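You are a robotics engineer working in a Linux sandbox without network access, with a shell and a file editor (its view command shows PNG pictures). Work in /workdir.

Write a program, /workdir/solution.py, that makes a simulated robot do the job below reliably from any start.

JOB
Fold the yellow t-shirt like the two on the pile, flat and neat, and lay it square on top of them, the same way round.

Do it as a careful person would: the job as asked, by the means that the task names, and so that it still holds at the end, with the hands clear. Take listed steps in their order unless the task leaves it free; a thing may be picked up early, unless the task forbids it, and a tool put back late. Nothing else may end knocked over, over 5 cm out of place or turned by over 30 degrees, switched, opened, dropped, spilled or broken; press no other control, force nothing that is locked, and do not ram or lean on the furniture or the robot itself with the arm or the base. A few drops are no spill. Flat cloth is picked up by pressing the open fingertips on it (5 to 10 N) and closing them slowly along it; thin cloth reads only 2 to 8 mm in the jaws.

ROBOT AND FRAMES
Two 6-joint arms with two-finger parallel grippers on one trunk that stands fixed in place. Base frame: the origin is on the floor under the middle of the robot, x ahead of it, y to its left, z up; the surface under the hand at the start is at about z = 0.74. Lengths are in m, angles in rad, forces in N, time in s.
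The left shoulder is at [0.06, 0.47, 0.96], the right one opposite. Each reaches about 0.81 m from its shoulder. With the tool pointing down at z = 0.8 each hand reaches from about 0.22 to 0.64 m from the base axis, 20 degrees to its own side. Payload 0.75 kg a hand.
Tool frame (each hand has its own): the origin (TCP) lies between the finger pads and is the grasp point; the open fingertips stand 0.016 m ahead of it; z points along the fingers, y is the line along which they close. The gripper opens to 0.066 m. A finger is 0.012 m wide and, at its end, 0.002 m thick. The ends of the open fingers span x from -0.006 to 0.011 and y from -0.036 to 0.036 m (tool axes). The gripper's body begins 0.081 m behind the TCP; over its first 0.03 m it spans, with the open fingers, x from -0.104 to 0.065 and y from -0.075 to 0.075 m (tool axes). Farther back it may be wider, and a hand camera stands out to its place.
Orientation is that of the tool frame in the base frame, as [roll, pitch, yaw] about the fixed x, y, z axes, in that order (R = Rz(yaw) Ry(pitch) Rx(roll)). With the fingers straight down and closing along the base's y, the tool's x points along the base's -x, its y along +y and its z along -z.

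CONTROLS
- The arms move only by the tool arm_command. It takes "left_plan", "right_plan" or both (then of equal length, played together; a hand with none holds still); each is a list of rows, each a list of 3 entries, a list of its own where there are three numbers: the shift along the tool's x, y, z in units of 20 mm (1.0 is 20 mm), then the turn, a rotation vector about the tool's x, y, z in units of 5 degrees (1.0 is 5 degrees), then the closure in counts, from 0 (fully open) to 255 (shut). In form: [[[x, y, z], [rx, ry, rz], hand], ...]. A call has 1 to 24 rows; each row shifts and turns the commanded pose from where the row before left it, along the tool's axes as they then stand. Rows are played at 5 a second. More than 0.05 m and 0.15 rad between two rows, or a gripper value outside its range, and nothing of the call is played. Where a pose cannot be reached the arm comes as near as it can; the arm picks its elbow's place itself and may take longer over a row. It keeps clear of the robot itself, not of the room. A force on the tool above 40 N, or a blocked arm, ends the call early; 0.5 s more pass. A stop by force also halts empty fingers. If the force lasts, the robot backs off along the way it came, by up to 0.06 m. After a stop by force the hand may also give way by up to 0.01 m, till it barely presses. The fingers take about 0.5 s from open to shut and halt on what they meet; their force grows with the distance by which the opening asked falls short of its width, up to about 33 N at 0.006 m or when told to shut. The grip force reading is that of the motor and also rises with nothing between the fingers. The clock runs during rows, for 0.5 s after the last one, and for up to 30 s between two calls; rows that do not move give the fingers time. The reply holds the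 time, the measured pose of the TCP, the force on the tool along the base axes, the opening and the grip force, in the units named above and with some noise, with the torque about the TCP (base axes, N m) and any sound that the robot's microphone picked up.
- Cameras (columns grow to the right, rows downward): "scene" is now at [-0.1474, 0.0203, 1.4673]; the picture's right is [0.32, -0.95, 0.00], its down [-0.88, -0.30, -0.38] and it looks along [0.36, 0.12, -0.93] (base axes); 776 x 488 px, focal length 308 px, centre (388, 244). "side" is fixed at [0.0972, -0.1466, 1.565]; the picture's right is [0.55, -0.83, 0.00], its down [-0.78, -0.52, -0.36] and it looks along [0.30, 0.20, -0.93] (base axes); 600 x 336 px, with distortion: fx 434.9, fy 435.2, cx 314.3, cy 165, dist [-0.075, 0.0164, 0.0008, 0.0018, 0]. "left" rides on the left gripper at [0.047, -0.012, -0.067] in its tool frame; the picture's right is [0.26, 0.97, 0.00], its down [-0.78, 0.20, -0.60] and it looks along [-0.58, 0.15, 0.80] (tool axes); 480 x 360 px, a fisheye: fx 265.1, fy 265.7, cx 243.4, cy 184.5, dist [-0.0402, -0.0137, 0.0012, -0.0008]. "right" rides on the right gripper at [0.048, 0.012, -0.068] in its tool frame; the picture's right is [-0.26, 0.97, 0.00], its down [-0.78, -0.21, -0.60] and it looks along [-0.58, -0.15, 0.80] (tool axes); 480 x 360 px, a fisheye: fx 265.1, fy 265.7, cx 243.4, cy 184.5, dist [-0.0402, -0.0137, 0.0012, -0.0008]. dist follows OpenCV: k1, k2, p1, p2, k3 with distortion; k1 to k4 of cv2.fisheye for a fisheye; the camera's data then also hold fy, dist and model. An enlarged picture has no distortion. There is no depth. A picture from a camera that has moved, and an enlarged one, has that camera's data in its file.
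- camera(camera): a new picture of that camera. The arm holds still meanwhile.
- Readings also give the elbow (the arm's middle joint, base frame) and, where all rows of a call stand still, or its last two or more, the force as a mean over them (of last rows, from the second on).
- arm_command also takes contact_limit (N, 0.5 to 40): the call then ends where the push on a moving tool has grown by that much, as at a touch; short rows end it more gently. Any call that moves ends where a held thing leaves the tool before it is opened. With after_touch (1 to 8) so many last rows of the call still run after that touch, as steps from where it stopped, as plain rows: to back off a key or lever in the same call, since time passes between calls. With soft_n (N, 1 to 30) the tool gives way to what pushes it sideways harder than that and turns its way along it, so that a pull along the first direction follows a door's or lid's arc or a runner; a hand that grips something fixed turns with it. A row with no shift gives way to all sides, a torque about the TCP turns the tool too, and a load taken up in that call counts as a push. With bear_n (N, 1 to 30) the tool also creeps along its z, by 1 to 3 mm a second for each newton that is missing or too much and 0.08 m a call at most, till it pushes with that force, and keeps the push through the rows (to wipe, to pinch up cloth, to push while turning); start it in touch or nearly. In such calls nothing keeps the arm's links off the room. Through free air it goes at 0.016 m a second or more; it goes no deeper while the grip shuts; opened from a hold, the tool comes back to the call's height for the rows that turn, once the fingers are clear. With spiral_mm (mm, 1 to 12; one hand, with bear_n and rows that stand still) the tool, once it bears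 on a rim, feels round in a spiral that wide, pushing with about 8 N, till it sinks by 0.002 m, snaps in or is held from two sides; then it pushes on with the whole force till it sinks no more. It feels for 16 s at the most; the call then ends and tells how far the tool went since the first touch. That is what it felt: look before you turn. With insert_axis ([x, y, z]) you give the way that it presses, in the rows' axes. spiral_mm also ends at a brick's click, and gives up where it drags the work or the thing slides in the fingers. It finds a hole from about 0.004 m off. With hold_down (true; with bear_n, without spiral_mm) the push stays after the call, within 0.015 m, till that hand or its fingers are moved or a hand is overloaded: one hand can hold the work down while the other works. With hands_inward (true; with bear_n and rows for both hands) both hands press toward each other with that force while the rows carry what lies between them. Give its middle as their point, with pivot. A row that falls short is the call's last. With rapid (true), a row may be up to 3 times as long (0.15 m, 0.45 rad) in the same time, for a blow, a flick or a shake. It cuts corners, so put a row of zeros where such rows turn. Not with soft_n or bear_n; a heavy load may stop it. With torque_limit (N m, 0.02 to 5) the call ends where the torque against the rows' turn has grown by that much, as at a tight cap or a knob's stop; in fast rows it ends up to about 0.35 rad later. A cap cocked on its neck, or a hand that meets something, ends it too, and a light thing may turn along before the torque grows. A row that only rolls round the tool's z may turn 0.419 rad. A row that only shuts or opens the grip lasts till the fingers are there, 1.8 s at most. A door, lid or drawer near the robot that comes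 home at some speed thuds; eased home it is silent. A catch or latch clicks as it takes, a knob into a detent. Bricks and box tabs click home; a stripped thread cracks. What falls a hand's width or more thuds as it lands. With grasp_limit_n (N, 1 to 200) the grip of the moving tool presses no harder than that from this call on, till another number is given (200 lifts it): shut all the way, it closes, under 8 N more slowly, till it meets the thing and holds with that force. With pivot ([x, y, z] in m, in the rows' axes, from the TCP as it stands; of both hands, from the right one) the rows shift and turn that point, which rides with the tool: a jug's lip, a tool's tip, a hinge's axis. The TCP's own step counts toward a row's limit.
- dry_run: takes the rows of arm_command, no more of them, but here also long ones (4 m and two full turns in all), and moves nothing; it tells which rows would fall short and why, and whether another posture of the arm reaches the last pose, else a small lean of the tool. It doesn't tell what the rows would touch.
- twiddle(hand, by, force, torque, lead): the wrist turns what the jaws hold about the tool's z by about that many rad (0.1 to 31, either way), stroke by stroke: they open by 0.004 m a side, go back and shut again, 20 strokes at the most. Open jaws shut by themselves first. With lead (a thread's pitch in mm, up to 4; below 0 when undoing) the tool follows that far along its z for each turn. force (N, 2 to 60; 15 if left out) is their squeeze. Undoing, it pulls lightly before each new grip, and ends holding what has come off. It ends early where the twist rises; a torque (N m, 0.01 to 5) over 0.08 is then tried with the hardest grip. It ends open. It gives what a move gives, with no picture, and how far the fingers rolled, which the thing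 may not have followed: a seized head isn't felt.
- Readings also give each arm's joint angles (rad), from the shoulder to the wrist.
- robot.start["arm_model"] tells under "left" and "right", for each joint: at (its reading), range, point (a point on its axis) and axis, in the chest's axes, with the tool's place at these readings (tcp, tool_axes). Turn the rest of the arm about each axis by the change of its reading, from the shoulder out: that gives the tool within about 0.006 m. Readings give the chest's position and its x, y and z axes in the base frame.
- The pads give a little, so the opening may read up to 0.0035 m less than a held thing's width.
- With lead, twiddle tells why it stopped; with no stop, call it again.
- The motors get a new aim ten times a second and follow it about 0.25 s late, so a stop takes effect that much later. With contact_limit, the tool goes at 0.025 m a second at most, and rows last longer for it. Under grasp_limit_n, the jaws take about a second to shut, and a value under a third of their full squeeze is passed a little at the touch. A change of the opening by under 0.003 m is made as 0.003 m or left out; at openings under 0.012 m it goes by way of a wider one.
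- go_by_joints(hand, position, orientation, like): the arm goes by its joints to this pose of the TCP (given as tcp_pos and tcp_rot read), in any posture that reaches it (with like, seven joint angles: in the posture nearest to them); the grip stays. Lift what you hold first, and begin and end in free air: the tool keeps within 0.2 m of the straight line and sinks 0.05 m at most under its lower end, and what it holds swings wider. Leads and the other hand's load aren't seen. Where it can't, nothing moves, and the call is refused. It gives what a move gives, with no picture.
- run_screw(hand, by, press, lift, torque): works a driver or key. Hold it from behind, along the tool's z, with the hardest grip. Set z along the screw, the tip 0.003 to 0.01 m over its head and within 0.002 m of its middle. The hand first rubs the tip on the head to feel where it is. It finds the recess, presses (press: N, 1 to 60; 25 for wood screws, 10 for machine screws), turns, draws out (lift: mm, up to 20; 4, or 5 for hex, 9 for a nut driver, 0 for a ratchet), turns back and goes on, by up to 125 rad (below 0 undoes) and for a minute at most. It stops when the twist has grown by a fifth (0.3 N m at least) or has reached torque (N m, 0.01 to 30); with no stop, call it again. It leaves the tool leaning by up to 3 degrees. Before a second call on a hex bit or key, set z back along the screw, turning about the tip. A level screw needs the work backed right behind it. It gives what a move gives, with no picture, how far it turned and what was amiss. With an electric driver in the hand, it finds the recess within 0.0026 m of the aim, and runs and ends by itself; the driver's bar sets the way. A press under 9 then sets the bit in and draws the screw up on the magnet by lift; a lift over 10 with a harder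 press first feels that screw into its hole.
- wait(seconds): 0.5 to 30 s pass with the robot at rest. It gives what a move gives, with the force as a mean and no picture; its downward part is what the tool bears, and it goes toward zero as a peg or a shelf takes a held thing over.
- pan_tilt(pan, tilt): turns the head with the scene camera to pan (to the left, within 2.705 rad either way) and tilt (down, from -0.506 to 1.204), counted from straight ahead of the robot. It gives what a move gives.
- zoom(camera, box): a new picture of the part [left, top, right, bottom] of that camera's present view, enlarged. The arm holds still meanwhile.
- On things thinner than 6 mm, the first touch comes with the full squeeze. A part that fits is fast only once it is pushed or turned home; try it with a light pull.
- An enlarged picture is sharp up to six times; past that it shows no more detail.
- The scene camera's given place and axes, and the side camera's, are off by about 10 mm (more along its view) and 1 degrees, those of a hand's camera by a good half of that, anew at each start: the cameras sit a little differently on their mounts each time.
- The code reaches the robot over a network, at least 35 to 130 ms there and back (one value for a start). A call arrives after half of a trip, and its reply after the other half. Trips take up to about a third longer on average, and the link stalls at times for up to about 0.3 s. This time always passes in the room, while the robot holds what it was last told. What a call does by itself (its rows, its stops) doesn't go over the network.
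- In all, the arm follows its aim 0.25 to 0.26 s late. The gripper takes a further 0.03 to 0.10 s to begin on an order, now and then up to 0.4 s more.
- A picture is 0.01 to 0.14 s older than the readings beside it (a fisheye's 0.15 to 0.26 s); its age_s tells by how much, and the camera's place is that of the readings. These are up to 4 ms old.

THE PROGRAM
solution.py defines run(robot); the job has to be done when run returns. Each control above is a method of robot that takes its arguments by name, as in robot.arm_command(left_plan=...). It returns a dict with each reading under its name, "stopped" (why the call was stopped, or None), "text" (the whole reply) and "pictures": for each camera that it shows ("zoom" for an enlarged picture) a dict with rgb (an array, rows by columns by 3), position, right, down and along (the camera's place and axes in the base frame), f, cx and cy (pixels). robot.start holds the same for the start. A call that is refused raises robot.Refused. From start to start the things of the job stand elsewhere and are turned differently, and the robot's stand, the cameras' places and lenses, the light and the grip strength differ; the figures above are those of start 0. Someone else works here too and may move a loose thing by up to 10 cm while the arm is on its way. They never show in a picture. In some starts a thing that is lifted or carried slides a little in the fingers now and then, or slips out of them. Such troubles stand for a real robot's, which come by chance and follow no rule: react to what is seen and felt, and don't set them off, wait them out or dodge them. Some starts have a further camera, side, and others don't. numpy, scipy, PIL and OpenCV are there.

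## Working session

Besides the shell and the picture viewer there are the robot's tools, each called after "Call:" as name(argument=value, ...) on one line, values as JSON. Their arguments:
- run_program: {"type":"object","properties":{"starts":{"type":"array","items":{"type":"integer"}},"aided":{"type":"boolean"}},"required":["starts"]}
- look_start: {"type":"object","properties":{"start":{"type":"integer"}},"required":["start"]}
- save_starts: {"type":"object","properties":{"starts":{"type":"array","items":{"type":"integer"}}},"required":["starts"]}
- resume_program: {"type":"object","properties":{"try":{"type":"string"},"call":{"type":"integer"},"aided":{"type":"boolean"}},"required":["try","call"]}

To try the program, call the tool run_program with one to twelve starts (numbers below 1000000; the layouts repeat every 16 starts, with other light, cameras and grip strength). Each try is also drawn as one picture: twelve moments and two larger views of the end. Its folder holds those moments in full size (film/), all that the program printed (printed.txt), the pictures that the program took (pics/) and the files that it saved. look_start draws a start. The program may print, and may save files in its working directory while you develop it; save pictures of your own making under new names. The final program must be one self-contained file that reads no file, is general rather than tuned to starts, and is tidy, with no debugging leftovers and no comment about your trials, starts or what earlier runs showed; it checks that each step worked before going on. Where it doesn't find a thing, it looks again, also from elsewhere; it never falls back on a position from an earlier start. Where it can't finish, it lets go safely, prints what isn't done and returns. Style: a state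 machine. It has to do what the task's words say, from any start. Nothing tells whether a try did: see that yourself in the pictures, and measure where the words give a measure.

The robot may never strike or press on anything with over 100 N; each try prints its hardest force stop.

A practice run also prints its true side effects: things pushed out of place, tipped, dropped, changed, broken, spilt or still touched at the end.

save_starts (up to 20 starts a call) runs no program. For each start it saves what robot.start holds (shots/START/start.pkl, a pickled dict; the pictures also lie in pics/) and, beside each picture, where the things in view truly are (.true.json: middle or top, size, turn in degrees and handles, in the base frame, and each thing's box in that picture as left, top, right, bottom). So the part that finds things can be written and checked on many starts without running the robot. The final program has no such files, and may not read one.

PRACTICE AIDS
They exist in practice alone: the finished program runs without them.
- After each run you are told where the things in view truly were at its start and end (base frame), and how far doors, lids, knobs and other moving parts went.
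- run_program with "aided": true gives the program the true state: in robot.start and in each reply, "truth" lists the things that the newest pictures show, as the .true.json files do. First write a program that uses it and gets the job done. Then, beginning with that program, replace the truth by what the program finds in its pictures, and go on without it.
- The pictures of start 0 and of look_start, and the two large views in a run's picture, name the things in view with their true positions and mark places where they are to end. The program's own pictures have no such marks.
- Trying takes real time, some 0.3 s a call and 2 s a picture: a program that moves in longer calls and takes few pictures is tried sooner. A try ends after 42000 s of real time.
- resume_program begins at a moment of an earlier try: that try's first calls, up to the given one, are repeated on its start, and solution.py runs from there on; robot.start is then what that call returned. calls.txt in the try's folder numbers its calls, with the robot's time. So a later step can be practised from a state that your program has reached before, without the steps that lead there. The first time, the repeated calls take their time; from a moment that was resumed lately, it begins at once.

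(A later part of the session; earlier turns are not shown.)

```bash
cd /workdir; cat dev/src/a_base.py dev/src/b_camera.py
```

```text
"""Spread a crumpled t-shirt, fold it like the shirts on the pile and lay it on top of them.

The shirt is opened by hanging it from two far ends, then hung by its shoulders and laid face
down. Both sleeves are folded in, which takes the sides along, and the collar end is folded over
the hem end. One hand then carries the packet by its fold to the pile. Each step starts from a
new picture, and each result is measured before the next step begins.
"""
import itertools
from collections import namedtuple

import cv2
import numpy as np
from scipy import ndimage
from scipy.optimize import least_squares
from scipy.spatial import cKDTree
from scipy.spatial.transform import Rotation
from scipy.stats import siegelslopes

HANDS = ("left", "right")
UP = np.array([0.0, 0.0, 1.0])
TABLE_Z = 0.74
HEAD_TILT = 0.85
PILE_HEIGHT, PACKET_HEIGHT = 0.04, 0.02

# The robot.
SHOULDER = {"left": np.array([0.06, 0.47, 0.96]), "right": np.array([0.06, -0.47, 0.96])}
UPPER_ARM, FOREARM = 0.3058, 0.300
LOWEST_UPPER_ARM = np.radians(9.7)
FINGERTIP = np.array([0.002, 0.0, 0.016])       # from the TCP, tool axes
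WRIST = np.array([-0.002, 0.0, -0.2157])        # from the fingertip, tool axes
FULL_OPENING = 0.066
DECK_X, DECK_Z = 0.175, 0.84                    # front edge and top of the robot's own deck
STEEPEST_PITCH = 0.8
# Outer points of a hand, from the fingertip in tool axes.
HAND_HULL = np.array([[x, y * side, z] for side in (-1, 1) for x, y, z in (
    (0.018, 0.030, -0.040), (-0.018, 0.030, -0.040), (0.030, 0.045, -0.070), (-0.030, 0.045, -0.070),
    (0.035, 0.075, -0.097), (-0.035, 0.075, -0.097), (0.063, 0.020, -0.076), (0.040, 0.075, -0.130),
    (-0.080, 0.025, -0.100), (-0.125, 0.025, -0.105), (-0.125, 0.025, -0.150), (-0.045, 0.040, -0.216),
    (0.045, 0.040, -0.216))])


class StepFailed(Exception):
    """A step did not work; the state machine lets go and looks again."""


# ---------------------------------------------------------------- geometry

def unit(v):
    v = np.asarray(v, float)
    return v / np.linalg.norm(v)


def heading(angle):
    return np.array([np.cos(angle), np.sin(angle)])


def angle_of(v):
    return np.arctan2(v[1], v[0])


def left_of(v):
    return np.array([-v[1], v[0]])


def wrap(angle, period=2 * np.pi):
    return (angle + period / 2) % period - period / 2


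def at(xy, height):
    """The point that lies so high over a place on the table."""
    return np.array([xy[0], xy[1], TABLE_Z + height])


def depth_in(polygon, points):
    """How far points lie inside a convex polygon (below zero: outside)."""
    edges = np.roll(polygon, -1, axis=0) - polygon
    normals = np.stack([-edges[:, 1], edges[:, 0]], 1) / np.linalg.norm(edges, axis=1)[:, None]
    if (polygon.mean(0) - polygon[0]) @ normals[0] < 0:
        normals = -normals
    return (np.asarray(points)[..., :2] @ normals.T - (polygon * normals).sum(1)).min(-1)


class Frame:
    """Axes on the table: v runs from a garment's collar toward its hem, u across it."""

    def __init__(self, origin, along):
        self.origin = np.asarray(origin, float)
        self.v = unit(along)
        self.u = left_of(self.v)

    def world(self, uv):
        return self.origin + np.asarray(uv, float) @ np.array([self.u, self.v])

    def local(self, xy):
        return (np.asarray(xy)[..., :2] - self.origin) @ np.array([self.u, self.v]).T


# ---------------------------------------------------------------- reach

def tool_rotation(yaw, pitch=0.0):
    """Fingers down, closing across the heading yaw, and pitched to point along that heading."""
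    return Rotation.from_euler("ZY", [yaw, np.pi - pitch])


def azimuth(hand, point):
    return angle_of(np.asarray(point)[:2] - SHOULDER[hand][:2])


def wrist_range(height):
    """How far from the shoulder's axis the wrist gets at a height over the shoulder."""
    straight = np.sqrt(np.maximum((UPPER_ARM + FOREARM - 0.005) ** 2 - height ** 2, 0))
    drop = np.maximum(UPPER_ARM * np.sin(LOWEST_UPPER_ARM) - height, 0)
    bent = UPPER_ARM * np.cos(LOWEST_UPPER_ARM) + np.sqrt(np.maximum(FOREARM ** 2 - drop ** 2, 0))
    return np.minimum(straight, bent)


def reach_margin(hand, tip, rot):
    wrist = tip + rot.apply(WRIST) - SHOULDER[hand]
    return wrist_range(wrist[..., 2]) - np.hypot(wrist[..., 0], wrist[..., 1])


def longest_tilt(height):
    """The tool's tilt that reaches farthest with the hand still clear of the table."""
    return np.interp(height, [0.0, 0.02, 0.06, 0.25], [STEEPEST_PITCH, 0.9, 1.1, 1.5])


def best_margin(hand, xy, height):
    """The reach to spare at places over the table when the tool tilts as far as it may."""
    tilt = longest_tilt(height)
    wrist_height = TABLE_Z + height - WRIST[2] * np.cos(tilt) - SHOULDER[hand][2]
    limit = wrist_range(wrist_height) - WRIST[2] * np.sin(tilt)
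    return limit - np.linalg.norm(np.asarray(xy) - SHOULDER[hand][:2], axis=-1)


def leaned(hand, tip, rot):
    """The orientation nearest to rot in which the hand reaches tip."""
    if reach_margin(hand, tip, rot) >= 0:
        return rot
    tilt = longest_tilt(tip[2] - TABLE_Z)
    goal = np.r_[heading(azimuth(hand, tip)) * np.sin(tilt), -np.cos(tilt)]
    fingers = rot.apply(UP)
    turn = unit(np.cross(fingers, goal) + 1e-9) * np.arccos(np.clip(fingers @ goal, -1, 1))
    options = Rotation.from_rotvec(np.linspace(0, 1, 41)[:, None] * turn) * rot
    reached = np.flatnonzero(reach_margin(hand, tip, options) >= 0)
    if not len(reached):
        raise StepFailed(f"the {hand} hand cannot reach {np.round(tip, 3)}")
    return options[int(reached[0])]


def hand_points(tip, rot):
    return tip + rot.apply(HAND_HULL)


def depth_in_deck(points):
    return np.minimum(DECK_X + 0.008 - points[..., 0], DECK_Z + 0.008 - points[..., 2]).max(-1)


def feasible(hand, tip, rot):
    """The orientation nearest to rot in which the hand reaches tip and leans clear of the robot's deck."""
    for lean in np.arange(0, 0.7, 0.03):
        option = leaned(hand, tip, Rotation.from_rotvec([0, lean, 0]) * rot)
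        if depth_in_deck(hand_points(tip, option)) < 0:
            return option
    raise StepFailed(f"the {hand} hand would touch the robot's deck")


def hands_gap(first, second):
    """The free distance between two hands, each given as (tip, rot), along the line between them."""
    a, b = hand_points(*first), hand_points(*second)
    line = unit((b.mean(0) - a.mean(0)) * [1, 1, 0])
    return (b @ line).min() - (a @ line).max()


# ---------------------------------------------------------------- arms

Waypoint = namedtuple("Waypoint", "tip rot opening", defaults=(None, None, None))


class Arms:
    """Moves both hands through fingertip waypoints and keeps track of what they were told."""

    def __init__(self, robot):
        self.robot = robot
        self.reading = robot.start
        self.offset = {hand: np.zeros(3) for hand in HANDS}
        self.aim = {hand: self.measured(hand) for hand in HANDS}

    def shift_readings(self, offsets):
        """Takes into account that the fingertips truly lie beside where they are read."""
        for hand, offset in offsets.items():
            self.offset[hand] = self.offset[hand] + np.r_[offset, 0.0]
            self.aim[hand] = self.aim[hand]._replace(tip=self.aim[hand].tip + np.r_[offset, 0.0])

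    def measured(self, hand):
        rot = Rotation.from_euler("xyz", self.reading[f"{hand}_tcp_rot"])
        tip = np.array(self.reading[f"{hand}_tcp_pos"]) + rot.apply(FINGERTIP) + self.offset[hand]
        return Waypoint(tip, rot, self.reading[f"{hand}_opening"])

    def lag(self, hand):
        return self.measured(hand).tip - self.aim[hand].tip

    def span(self):
        return np.linalg.norm(self.measured("left").tip - self.measured("right").tip)

    def move(self, routes, speed=0.24):
        """Routes maps hands to equally many waypoints; what a waypoint leaves out is kept."""
        last = {hand: self.aim[hand] for hand in routes}
        steps = []
        for targets in zip(*routes.values()):
            goal = {hand: Waypoint(*(old if new is None else new for old, new in zip(last[hand], target)))
                    for hand, target in zip(routes, targets)}
            steps += self._between(last, goal, speed * 0.2)
            last = goal
        last = {hand: self.aim[hand] for hand in routes}
        rows = []
        for step in steps:
            goal = {hand: w._replace(rot=feasible(hand, w.tip - self.offset[hand], w.rot)) for hand, w in step.items()}
            rows += self._between(last, goal, 0.0485)
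            last = goal
        for first in range(0, len(rows), 24):
            self._play(rows[first:first + 24])

    @staticmethod
    def _between(start, goal, longest):
        turns = {hand: (start[hand].rot.inv() * goal[hand].rot).as_rotvec() for hand in goal}
        count = 1
        for hand, turn in turns.items():
            way = np.linalg.norm(goal[hand].tip - start[hand].tip)
            angle = np.linalg.norm(turn)
            count = max(count, (way + 0.016 * angle) / 0.0495, way / longest - 1e-6, angle / 0.147)
        count = int(np.ceil(count))
        return [{hand: Waypoint(start[hand].tip + (goal[hand].tip - start[hand].tip) * share,
                                start[hand].rot * Rotation.from_rotvec(turn * share), goal[hand].opening)
                 for hand, turn in turns.items()} for share in np.arange(1, count + 1) / count]

    def _play(self, rows):
        plans = {}
        for hand in rows[0]:
            plan, old = [], self.aim[hand]
            for new in (row[hand] for row in rows):
                shift = new.tip - new.rot.apply(FINGERTIP) - old.tip + old.rot.apply(FINGERTIP)
                closure = np.clip(255 * (1 - new.opening / FULL_OPENING), 0, 255)
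                plan.append([(old.rot.inv().apply(shift) / 0.02).tolist(),
                             ((old.rot.inv() * new.rot).as_rotvec() / np.radians(5)).tolist(), int(closure)])
                old = new
            plans[f"{hand}_plan"] = plan
        self.reading = self.robot.arm_command(**plans)
        self.aim.update(rows[-1])
        log_move(self, rows)  #D
        astray = any(np.linalg.norm(self.lag(hand)) > 0.05 for hand in rows[0])
        if self.reading["stopped"] or "short by" in self.reading["text"] or astray:
            log("   TEXT", [l for l in self.reading["text"].splitlines() if not l.startswith(("left_", "right_", "chest", "head"))])  #D
            for hand in rows[0]:
                self.aim[hand] = self.measured(hand)._replace(opening=self.aim[hand].opening)
            raise StepFailed(self.reading["stopped"] or "a hand fell short of its way")
# ---------------------------------------------------------------- camera

class View:
    """A picture with its camera, whose place and axes carry the correction found for them."""

    def __init__(self, picture, correction=np.zeros(6)):
        self.picture = picture
        self.rgb = picture["rgb"]
        self.position = np.asarray(picture["position"]) + correction[:3]
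        axes = np.array([picture["right"], picture["down"], picture["along"]], float)
        self.axes = Rotation.from_rotvec(correction[3:]).apply(axes)
        self.focal = picture["f"]
        self.centre = np.array([picture["cx"], picture["cy"]])

    def pixel(self, points):
        seen = (np.asarray(points) - self.position) @ self.axes.T
        return self.centre + self.focal * seen[..., :2] / seen[..., 2:]

    def pixels_per_metre(self, point):
        return self.focal / ((point - self.position) @ self.axes[2])

    def ray(self, pixels):
        return self.axes[2] + (np.asarray(pixels) - self.centre) / self.focal @ self.axes[:2]

    def place(self, pixels, height):
        """Where pixels lie on the level that is so high over the table."""
        ray = self.ray(pixels)
        return self.position[:2] + ray[..., :2] * (TABLE_Z + height - self.position[2]) / ray[..., 2:]

    def sample(self, points):
        """The colours at a grid of points; black where the picture does not reach."""
        pixels = self.pixel(points).astype(np.float32)
        return cv2.remap(self.rgb, pixels[..., 0], pixels[..., 1], cv2.INTER_LINEAR)


class Plan:
    """A picture redrawn as seen from straight above, on one level over the table."""

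    def __init__(self, view, centre, half, cell, height=0.005):
        self.view, self.centre, self.cell = view, np.asarray(centre, float), cell
        self.count = int(half / cell)
        steps = (self.count - np.arange(2 * self.count)) * cell
        self.xy = np.stack(np.meshgrid(centre[0] + steps, centre[1] + steps, indexing="ij"), -1)
        self.rgb = view.sample(np.dstack([self.xy, np.full(self.xy.shape[:2], TABLE_Z + height)]))

    def world(self, pixels):
        return self.centre + (self.count - np.asarray(pixels)[..., ::-1]) * self.cell

    def pixel(self, xy):
        return (self.count - (np.asarray(xy)[..., :2] - self.centre) / self.cell)[..., ::-1]

    def read(self, image, xy):
        column, row = np.moveaxis(self.pixel(xy), -1, 0)
        return ndimage.map_coordinates(image, [row, column], order=1, mode="nearest")

    def fill(self, polygon):
        mask = np.zeros(self.xy.shape[:2], np.uint8)
        return cv2.fillPoly(mask, [np.round(self.pixel(polygon)).astype(np.int32)], 1) > 0


def find_fingertip(view, hand):
    """The pixel of the shut fingers' point, a dark wedge near where the hand is read; or None."""
    cell, reach, radius = 0.0005, 160, 50
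    expected = view.pixel(hand.tip)
    ahead = unit(expected - view.pixel(hand.tip - 0.03 * hand.rot.apply(UP)))
    axes = np.array([ahead, left_of(ahead)]) * cell * view.pixels_per_metre(hand.tip)
    grid = np.stack(np.meshgrid(*[np.arange(-reach, reach + 1)] * 2), -1)
    pixels = (expected + grid @ axes).astype(np.float32)
    patch = cv2.remap(view.rgb, pixels[..., 0], pixels[..., 1], cv2.INTER_LINEAR, borderMode=cv2.BORDER_REPLICATE)
    bright = patch.max(2)
    dark = (bright < 0.55 * np.median(bright[:, reach:])).astype(np.uint8)
    outline = largest_contour(cv2.morphologyEx(dark, cv2.MORPH_OPEN, np.ones((3, 3), np.uint8)))
    if not len(outline):
        return None
    dark = cv2.fillPoly(np.zeros(dark.shape, np.float32), [outline], 1.0)
    x, y = np.meshgrid(*[np.arange(-radius, radius + 1)] * 2)
    distance, bearing = np.hypot(x, y), np.degrees(np.abs(np.arctan2(y, x)))
    inside, around = (distance <= radius) & (bearing > 160), (distance <= radius) & (bearing < 135)
    weights = (inside / inside.sum() - 3 * around / around.sum()) / (0.5 + distance / radius)
    fit = cv2.filter2D(dark, -1, (weights / weights[inside].sum()).astype(np.float32))[radius:-radius, radius:-radius]
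    if fit.max() < 0.75:
        return None
    best = max(grid[radius:-radius, radius:-radius][fit >= 0.75], key=lambda place: place[0])
    point = grid[(np.linalg.norm(grid - best, axis=-1) < radius) & (dark > 0)]
    return expected + (point[point[:, 0] >= point[:, 0].max() - 3].mean(0) - [1, 0]) @ axes


def solve_camera(sightings):
    """The camera's correction and each hand's own offset, from four or more sightings that agree; or None.

    A sighting is (hand, tip, picture, pixel).
    """
    def misfit(x, used):
        errors = []
        for hand, tip, picture, pixel in used:
            view = View(picture, x[:6])
            offset = x[6:8] if hand == "left" else x[8:]
            errors += list((view.pixel(tip + np.r_[offset, 0]) - pixel) / view.pixels_per_metre(tip) / 0.002)
        return np.r_[errors, x[:3] / 0.012, x[3:6] / 0.02, x[6:] / 0.004]

    for count in range(len(sightings), 3, -1):
        fit = min((least_squares(misfit, np.zeros(10), x_scale=0.01, args=(used,))
                   for used in itertools.combinations(sightings, count)), key=lambda fit: fit.cost)
        log("   camera", count, fit.x, f"cost {fit.cost:.1f} worst {np.abs(fit.fun[:-10]).max() * 2:.1f} mm")  #D
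        if np.abs(fit.fun[:-10]).max() < 2.5 and fit.cost < 20:
            return fit.x[:6], {"left": fit.x[6:8], "right": fit.x[8:]}
    return None
```

```bash
cd /workdir; cat dev/src/c_scene.py dev/src/d_shirt.py
```

```text
# ---------------------------------------------------------------- what lies on the table

def colour_logs(rgb, blur=0.8):
    return np.log(cv2.GaussianBlur(rgb.astype(np.float32), (0, 0), blur) + 8).transpose(2, 0, 1)


def disc(radius):
    return cv2.getStructuringElement(cv2.MORPH_ELLIPSE, (2 * int(radius) + 1,) * 2)


def largest_contour(mask):
    contours = cv2.findContours(mask.astype(np.uint8), cv2.RETR_EXTERNAL, cv2.CHAIN_APPROX_NONE)[0]
    return max(contours, key=cv2.contourArea)[:, 0] if contours else np.zeros((0, 2), np.int32)


def area_of(outline):
    return cv2.contourArea(outline.astype(np.float32)) if len(outline) > 2 else 0.0


def find_table(plan):
    """The table top as a convex polygon: the largest bright region without an edge in it."""
    _, green, blue = colour_logs(plan.rgb)
    shade = green + blue
    smooth = np.hypot(cv2.Sobel(shade, -1, 1, 0), cv2.Sobel(shade, -1, 0, 1)) < 0.7
    smooth &= (blue_mask(plan) == 0) & (green > np.percentile(green, 85) - 0.7)
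    smooth = cv2.morphologyEx(smooth.astype(np.uint8), cv2.MORPH_OPEN, disc(3))
    labels, count = ndimage.label(smooth & (plan.xy[..., 0] > DECK_X))
    if not count:
        return None
    light = ndimage.sum(np.exp(2 * green), labels, np.arange(1, count + 1))
    top = (labels == light.argmax() + 1) & (green > np.median(green[labels == light.argmax() + 1]) - 0.45)
    top = cv2.dilate(cv2.morphologyEx(top.astype(np.uint8), cv2.MORPH_OPEN, disc(3)), disc(2))
    hull = cv2.approxPolyDP(cv2.convexHull(largest_contour(top)), 1.0, True)[:, 0]
    table = plan.world(hull)
    return table if area_of(table) > 0.2 else None


def yellow_mask(plan):
    """What is yellower than the table around it, which itself turns yellowish in strong light."""
    red, green, blue = colour_logs(plan.rgb)
    yellow = 2 * green - red - blue
    small = cv2.resize(yellow, None, fx=plan.cell / 0.008, fy=plan.cell / 0.008, interpolation=cv2.INTER_AREA)
    bare = (small < 0.33) & (small > -0.02)
    for _ in range(3):
        weight = cv2.GaussianBlur(bare.astype(np.float32), (0, 0), 5)
        level = cv2.GaussianBlur(small * bare, (0, 0), 5) / (weight + 1e-3)
        bare &= small < level + 0.1
    excess = yellow - cv2.resize(level, yellow.shape[::-1])
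    margin = np.where(plan.rgb[..., 1] > 248, 0.17, 0.27)
    return cv2.morphologyEx((excess > margin).astype(np.uint8), cv2.MORPH_OPEN, disc(1))


def blue_mask(plan):
    red, _, blue = colour_logs(plan.rgb)
    return cv2.morphologyEx((blue - red > 0.12).astype(np.uint8), cv2.MORPH_OPEN, disc(1))


def resampled(outline, step=0.003):
    """A closed outline with evenly spaced points, running counter-clockwise."""
    if cv2.contourArea(outline.astype(np.float32), oriented=True) < 0:
        outline = outline[::-1]
    closed = ndimage.gaussian_filter1d(outline, 1.0, axis=0, mode="wrap")
    closed = np.vstack([closed, closed[:1]])
    run = np.r_[0, np.cumsum(np.linalg.norm(np.diff(closed, axis=0), axis=1))]
    marks = np.arange(0, run[-1], step)
    return np.stack([np.interp(marks, run, column) for column in closed.T], 1)


def outward_normals(outline, span=3):
    tangent = np.roll(outline, -span, axis=0) - np.roll(outline, span, axis=0)
    return np.stack([tangent[:, 1], -tangent[:, 0]], 1) / (np.linalg.norm(tangent, axis=1)[:, None] + 1e-9)


def true_outline(plan, outline, thickness):
    """A thick thing's outline without what its rounded edge hides behind it in a slanted view."""
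    normals = outward_normals(outline, 5)
    slant = ((outline - plan.view.position[:2]) * normals).sum(1) / (plan.view.position[2] - TABLE_Z)
    return outline - normals * (thickness / 2 * (np.hypot(1, slant) - 1))[:, None]


class Box:
    """The rectangle that a folded garment fills; its frame lies in the middle."""

    def __init__(self, outline, along):
        turns = angle_of(along) + np.radians(np.arange(-45, 45, 0.5))
        normals = outward_normals(outline, 6)
        bearings = np.arctan2(normals[:, 1], normals[:, 0])
        votes = np.exp(-(wrap(bearings - turns[:, None], np.pi / 2) / 0.15) ** 2).sum(1)
        frame = Frame(outline.mean(0), heading(turns[votes.argmax()]))
        low, high = np.percentile(frame.local(outline), [6, 94], axis=0)
        self.frame = Frame(frame.world((low + high) / 2), frame.v)
        self.size = high - low
        self.outline = outline

    def corners(self, margin=0.0):
        return self.frame.world(np.array([[-1, -1], [1, -1], [1, 1], [-1, 1]]) * (self.size / 2 + margin))


def find_pile(view, centre, half, cell):
    """The top shirt of the pile; its collar is at the end where the shoulders cut the corners."""
    plan = Plan(view, centre, half, cell, PILE_HEIGHT - PACKET_HEIGHT / 2)
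    outline = plan.world(largest_contour(blue_mask(plan)))
    if not 0.022 < area_of(outline) < 0.055:
        return None
    outline = true_outline(plan, resampled(outline), PACKET_HEIGHT)
    box = Box(outline, [1, 0])
    gaps = cKDTree(outline).query(box.corners())[0]
    corners = box.frame.local(box.corners())
    end = (gaps + np.roll(gaps, -1)).argmax()
    return Box(outline, box.frame.origin - box.frame.world((corners[end] + corners[(end + 1) % 4]) / 2))
# ---------------------------------------------------------------- the shirt

# Its pattern, in a Frame whose origin lies between the collar's tips.
HALF_WIDTH, LENGTH, ARMPIT = 0.145, 0.385, 0.16
COLLAR_TIP = 0.047
SHOULDER_END = np.array([0.115, 0.04])
SLEEVE_END = np.array([0.2, 0.13])
UPPER_HALF = np.array([[0.0, 0.004], [COLLAR_TIP, -0.002], [0.06, 0.011], [0.14, 0.048], [0.22, 0.097], [0.182, 0.166]])
SLEEVE_AXIS = 0.5
CREASE = 0.089
HEM_GRIP = 0.127
SIDES = (1, -1)

Match = namedtuple("Match", "frame score")


def pattern_of(halves):
    """Points along the outline with their outward normals, from each side's lines of corners.

    The lines are given as for the side with positive u, and run from the collar toward the hem.
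    """
    points, normals = [], []
    for side, lines in halves.items():
        for line in lines:
            for start, end in zip(line, line[1:]):
                way = np.subtract(end, start)
                count = max(round(np.linalg.norm(way) / 0.008), 1)
                points += [(start + way * (i + 0.5) / count) * [side, 1] for i in range(count)]
                normals += [-left_of(unit(way)) * [side, 1]] * count
    return np.array(points), np.array(normals)


HEM_PATTERN = pattern_of({side: [[(HALF_WIDTH, LENGTH - 0.12), (HALF_WIDTH, LENGTH), (0.0, LENGTH)]] for side in SIDES})
UPPER_PATTERN = pattern_of({side: [UPPER_HALF] for side in SIDES})


def find_print(plan, outline):
    """The blue of the print on the shirt's chest: blue patches that lie within the yellow outline's hull."""
    hull = plan.fill(cv2.convexHull(outline.astype(np.float32))[:, 0])
    inner = cv2.erode(hull.astype(np.uint8), disc(0.006 / plan.cell))
    labels, count = ndimage.label(blue_mask(plan))
    shares = ndimage.mean(inner, labels, np.arange(1, count + 1)) if count else []
    return np.isin(labels, np.flatnonzero(np.asarray(shares) > 0.5) + 1).astype(np.uint8)


def far_fold(plan, frame, side, stations):
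    """The u of a strip's edge on one side at stations along it, from those parts of it that no arm hides."""
    u, v = np.meshgrid(np.arange(0.0, 0.2, 0.001), np.arange(0.06, LENGTH - 0.01, 0.01))
    places = frame.world(np.dstack([side * u, v]))
    yellow = plan.read(yellow_mask(plan).astype(float), places) > 0.5
    green = plan.read(plan.rgb[..., 1].astype(float), places)
    edge = (yellow * u).max(1)
    beyond = (u > edge[:, None] + 0.004) & (u < edge[:, None] + 0.02)
    seen = (edge > 0) & (np.where(beyond, green, 255).min(1) > 0.45 * np.median(green[:, -20:]))
    if seen.sum() < 8:
        raise StepFailed("the strip's fold is not in view")
    slope, offset = siegelslopes(edge[seen], v[seen, 0])
    return side * (offset + slope * stations)


class Shirt:
    """The yellow shirt as one picture shows it."""

    def __init__(self, plan):
        self.plan = plan
        yellow = yellow_mask(plan)
        outline = plan.world(largest_contour(yellow))
        if area_of(outline) < 0.005:
            raise StepFailed("the yellow shirt is not in view")
        motif = find_print(plan, outline)
        self.shows_print = motif.sum() * plan.cell ** 2 > 1e-4
        near = cv2.dilate(motif, disc(0.02 / plan.cell))
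        outline = plan.world(largest_contour(
            yellow | near & cv2.morphologyEx(yellow | motif, cv2.MORPH_CLOSE, disc(0.02 / plan.cell))))
        self.area = area_of(outline)
        self.mask = plan.fill(outline)
        self.outline = resampled(outline)
        self.centre = plan.xy[self.mask].mean(0)
        self.distance = plan.cell * (ndimage.distance_transform_edt(~self.mask)
                                     - ndimage.distance_transform_edt(self.mask))

    def _fit(self, pattern, poses, slack):
        """For each pose of a pattern, the share of its points that lie on an edge facing their way."""
        v = np.stack([np.cos(poses[:, 2]), np.sin(poses[:, 2])], -1)[:, None]
        u = v[..., ::-1] * [-1, 1]
        points = poses[:, None, :2] + pattern[0][:, :1] * u + pattern[0][:, 1:] * v
        normals = pattern[1][:, :1] * u + pattern[1][:, 1:] * v
        outer, inner = (self.plan.read(self.distance, points + normals * step) for step in (0.003, -0.003))
        misfit = np.hypot((outer + inner) / 2, 2 * np.minimum(outer - inner - 0.003, 0))
        return np.exp(-(misfit / slack) ** 2).mean(1)

    def match(self, pattern):
        """The frame in which a pattern fits the outline best."""
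        middle = pattern[0].mean(0)
        pattern = (pattern[0] - middle, pattern[1])
        normals = outward_normals(self.outline, 8)[::2]
        poses = []
        for point, normal in zip(pattern[0][::3], pattern[1][::3]):
            angles = np.arctan2(normals[:, 1], normals[:, 0]) - angle_of(normal[::-1])
            v = heading(angles).T
            poses.append(np.column_stack([self.outline[::2] - point[0] * v[:, ::-1] * [-1, 1] - point[1] * v, angles]))
        poses = np.vstack(poses)
        steps = np.stack(np.meshgrid(*[np.arange(-2, 3)] * 3), -1).reshape(-1, 3)
        matches = []
        for pose in poses[np.argsort(-self._fit(pattern, poses, 0.012))[:12]]:
            for size in (0.004, 0.002, 0.0007):
                tried = pose + steps * [size, size, 8 * size]
                shares = self._fit(pattern, tried, 0.008)
                pose = tried[shares.argmax()]
            frame = Frame(pose[:2], heading(pose[2]))
            matches.append(Match(Frame(frame.world(-middle), frame.v), shares.max()))
        return max(matches, key=lambda match: match.score)

    def collar(self, axis):
        """The frame between the collar's two tips, near the top of another frame's axis, and how far they stand out."""
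        points = axis.local(self.outline)
        bulge = ((self.outline - (np.roll(self.outline, 6, 0) + np.roll(self.outline, -6, 0)) / 2)
                 * outward_normals(self.outline, 6)).sum(1)
        near = np.flatnonzero((points[:, 1] < points[np.abs(points[:, 0]) < 0.07, 1].min() + 0.03) & (np.abs(points[:, 0]) < 0.1))
        first, second = (a.ravel() for a in np.meshgrid(near, near))
        apart, middle = points[second] - points[first], (points[first] + points[second]) / 2
        fits = (np.abs(apart[:, 0] - 2 * COLLAR_TIP) < 0.017) & (np.abs(apart[:, 1]) < 0.022) & (np.abs(middle[:, 0]) < 0.04)
        scores = fits * np.sqrt(np.maximum(bulge[first], 0) * np.maximum(bulge[second], 0))
        return Match(Frame(axis.world(middle[scores.argmax()]), axis.v), scores.max())

    def side_edge(self, frame, side, low, high):
        """How far out the outline lies on one side, at stations along the shirt."""
        u, v = frame.local(self.outline).T
        return np.array([np.max(side * u[np.abs(v - station) < 0.005], initial=-1.0)
                         for station in np.arange(low, high + 1e-6, 0.01)])

    def end_edge(self, frame, end, u):
        """Where the outline crosses the line u, at the collar's end (-1) or the hem's (1)."""
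        across, v = frame.local(self.outline).T
        return end * np.max(end * v[np.abs(across - u) < 0.003], initial=-1.0)

    def far_ends(self):
        """The two points of a heap that lie farthest apart, each with the way in which it sticks out.

        On the side away from the camera the outline is that of raised cloth, which truly lies nearer.
        """
        camera = self.plan.view.position
        slant = (self.outline - camera[:2]) / (camera[2] - TABLE_Z)
        facing = (outward_normals(self.outline, 8) * slant).sum(1) / np.linalg.norm(slant, axis=1)
        points = self.outline - slant * (0.028 * np.maximum(facing, 0) ** 1.5)[:, None]
        gaps = np.linalg.norm(points[:, None] - points, axis=-1)
        return [(points[i], self.way_out(self.outline[i])) for i in np.unravel_index(gaps.argmax(), gaps.shape)]

    def way_out(self, end):
        """The way in which the cloth sticks out at a point of its outline."""
        cloth = self.plan.xy[self.mask]
        return unit(end - cloth[np.linalg.norm(cloth - end, axis=1) < 0.04].mean(0))

    def sleeve_end(self, frame, side):
        """The middle of what lies farthest out along one sleeve."""
        points = frame.local(self.outline)
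        extent = points @ [side * np.cos(SLEEVE_AXIS), np.sin(SLEEVE_AXIS)] - (points[:, 1] > ARMPIT + 0.05)
        extent -= 3 * np.maximum(HALF_WIDTH + 0.01 - side * points[:, 0], 0)
        near = np.linalg.norm(points - points[extent.argmax()], axis=1) < 0.07
        return frame.world(points[near & (extent > extent.max() - 0.008)].mean(0))

    def has_moved(self, plan):
        """Whether a newer picture, with the hands in it, shows yellow cloth where there was none."""
        lit = plan.rgb[..., 1] > 0.45 * np.median(self.plan.rgb[self.mask, 1])
        seen = plan.xy[(yellow_mask(plan) > 0) & lit]
        return (self.plan.read(self.distance, seen) > 0.008).sum() * plan.cell ** 2 > 0.0006
```

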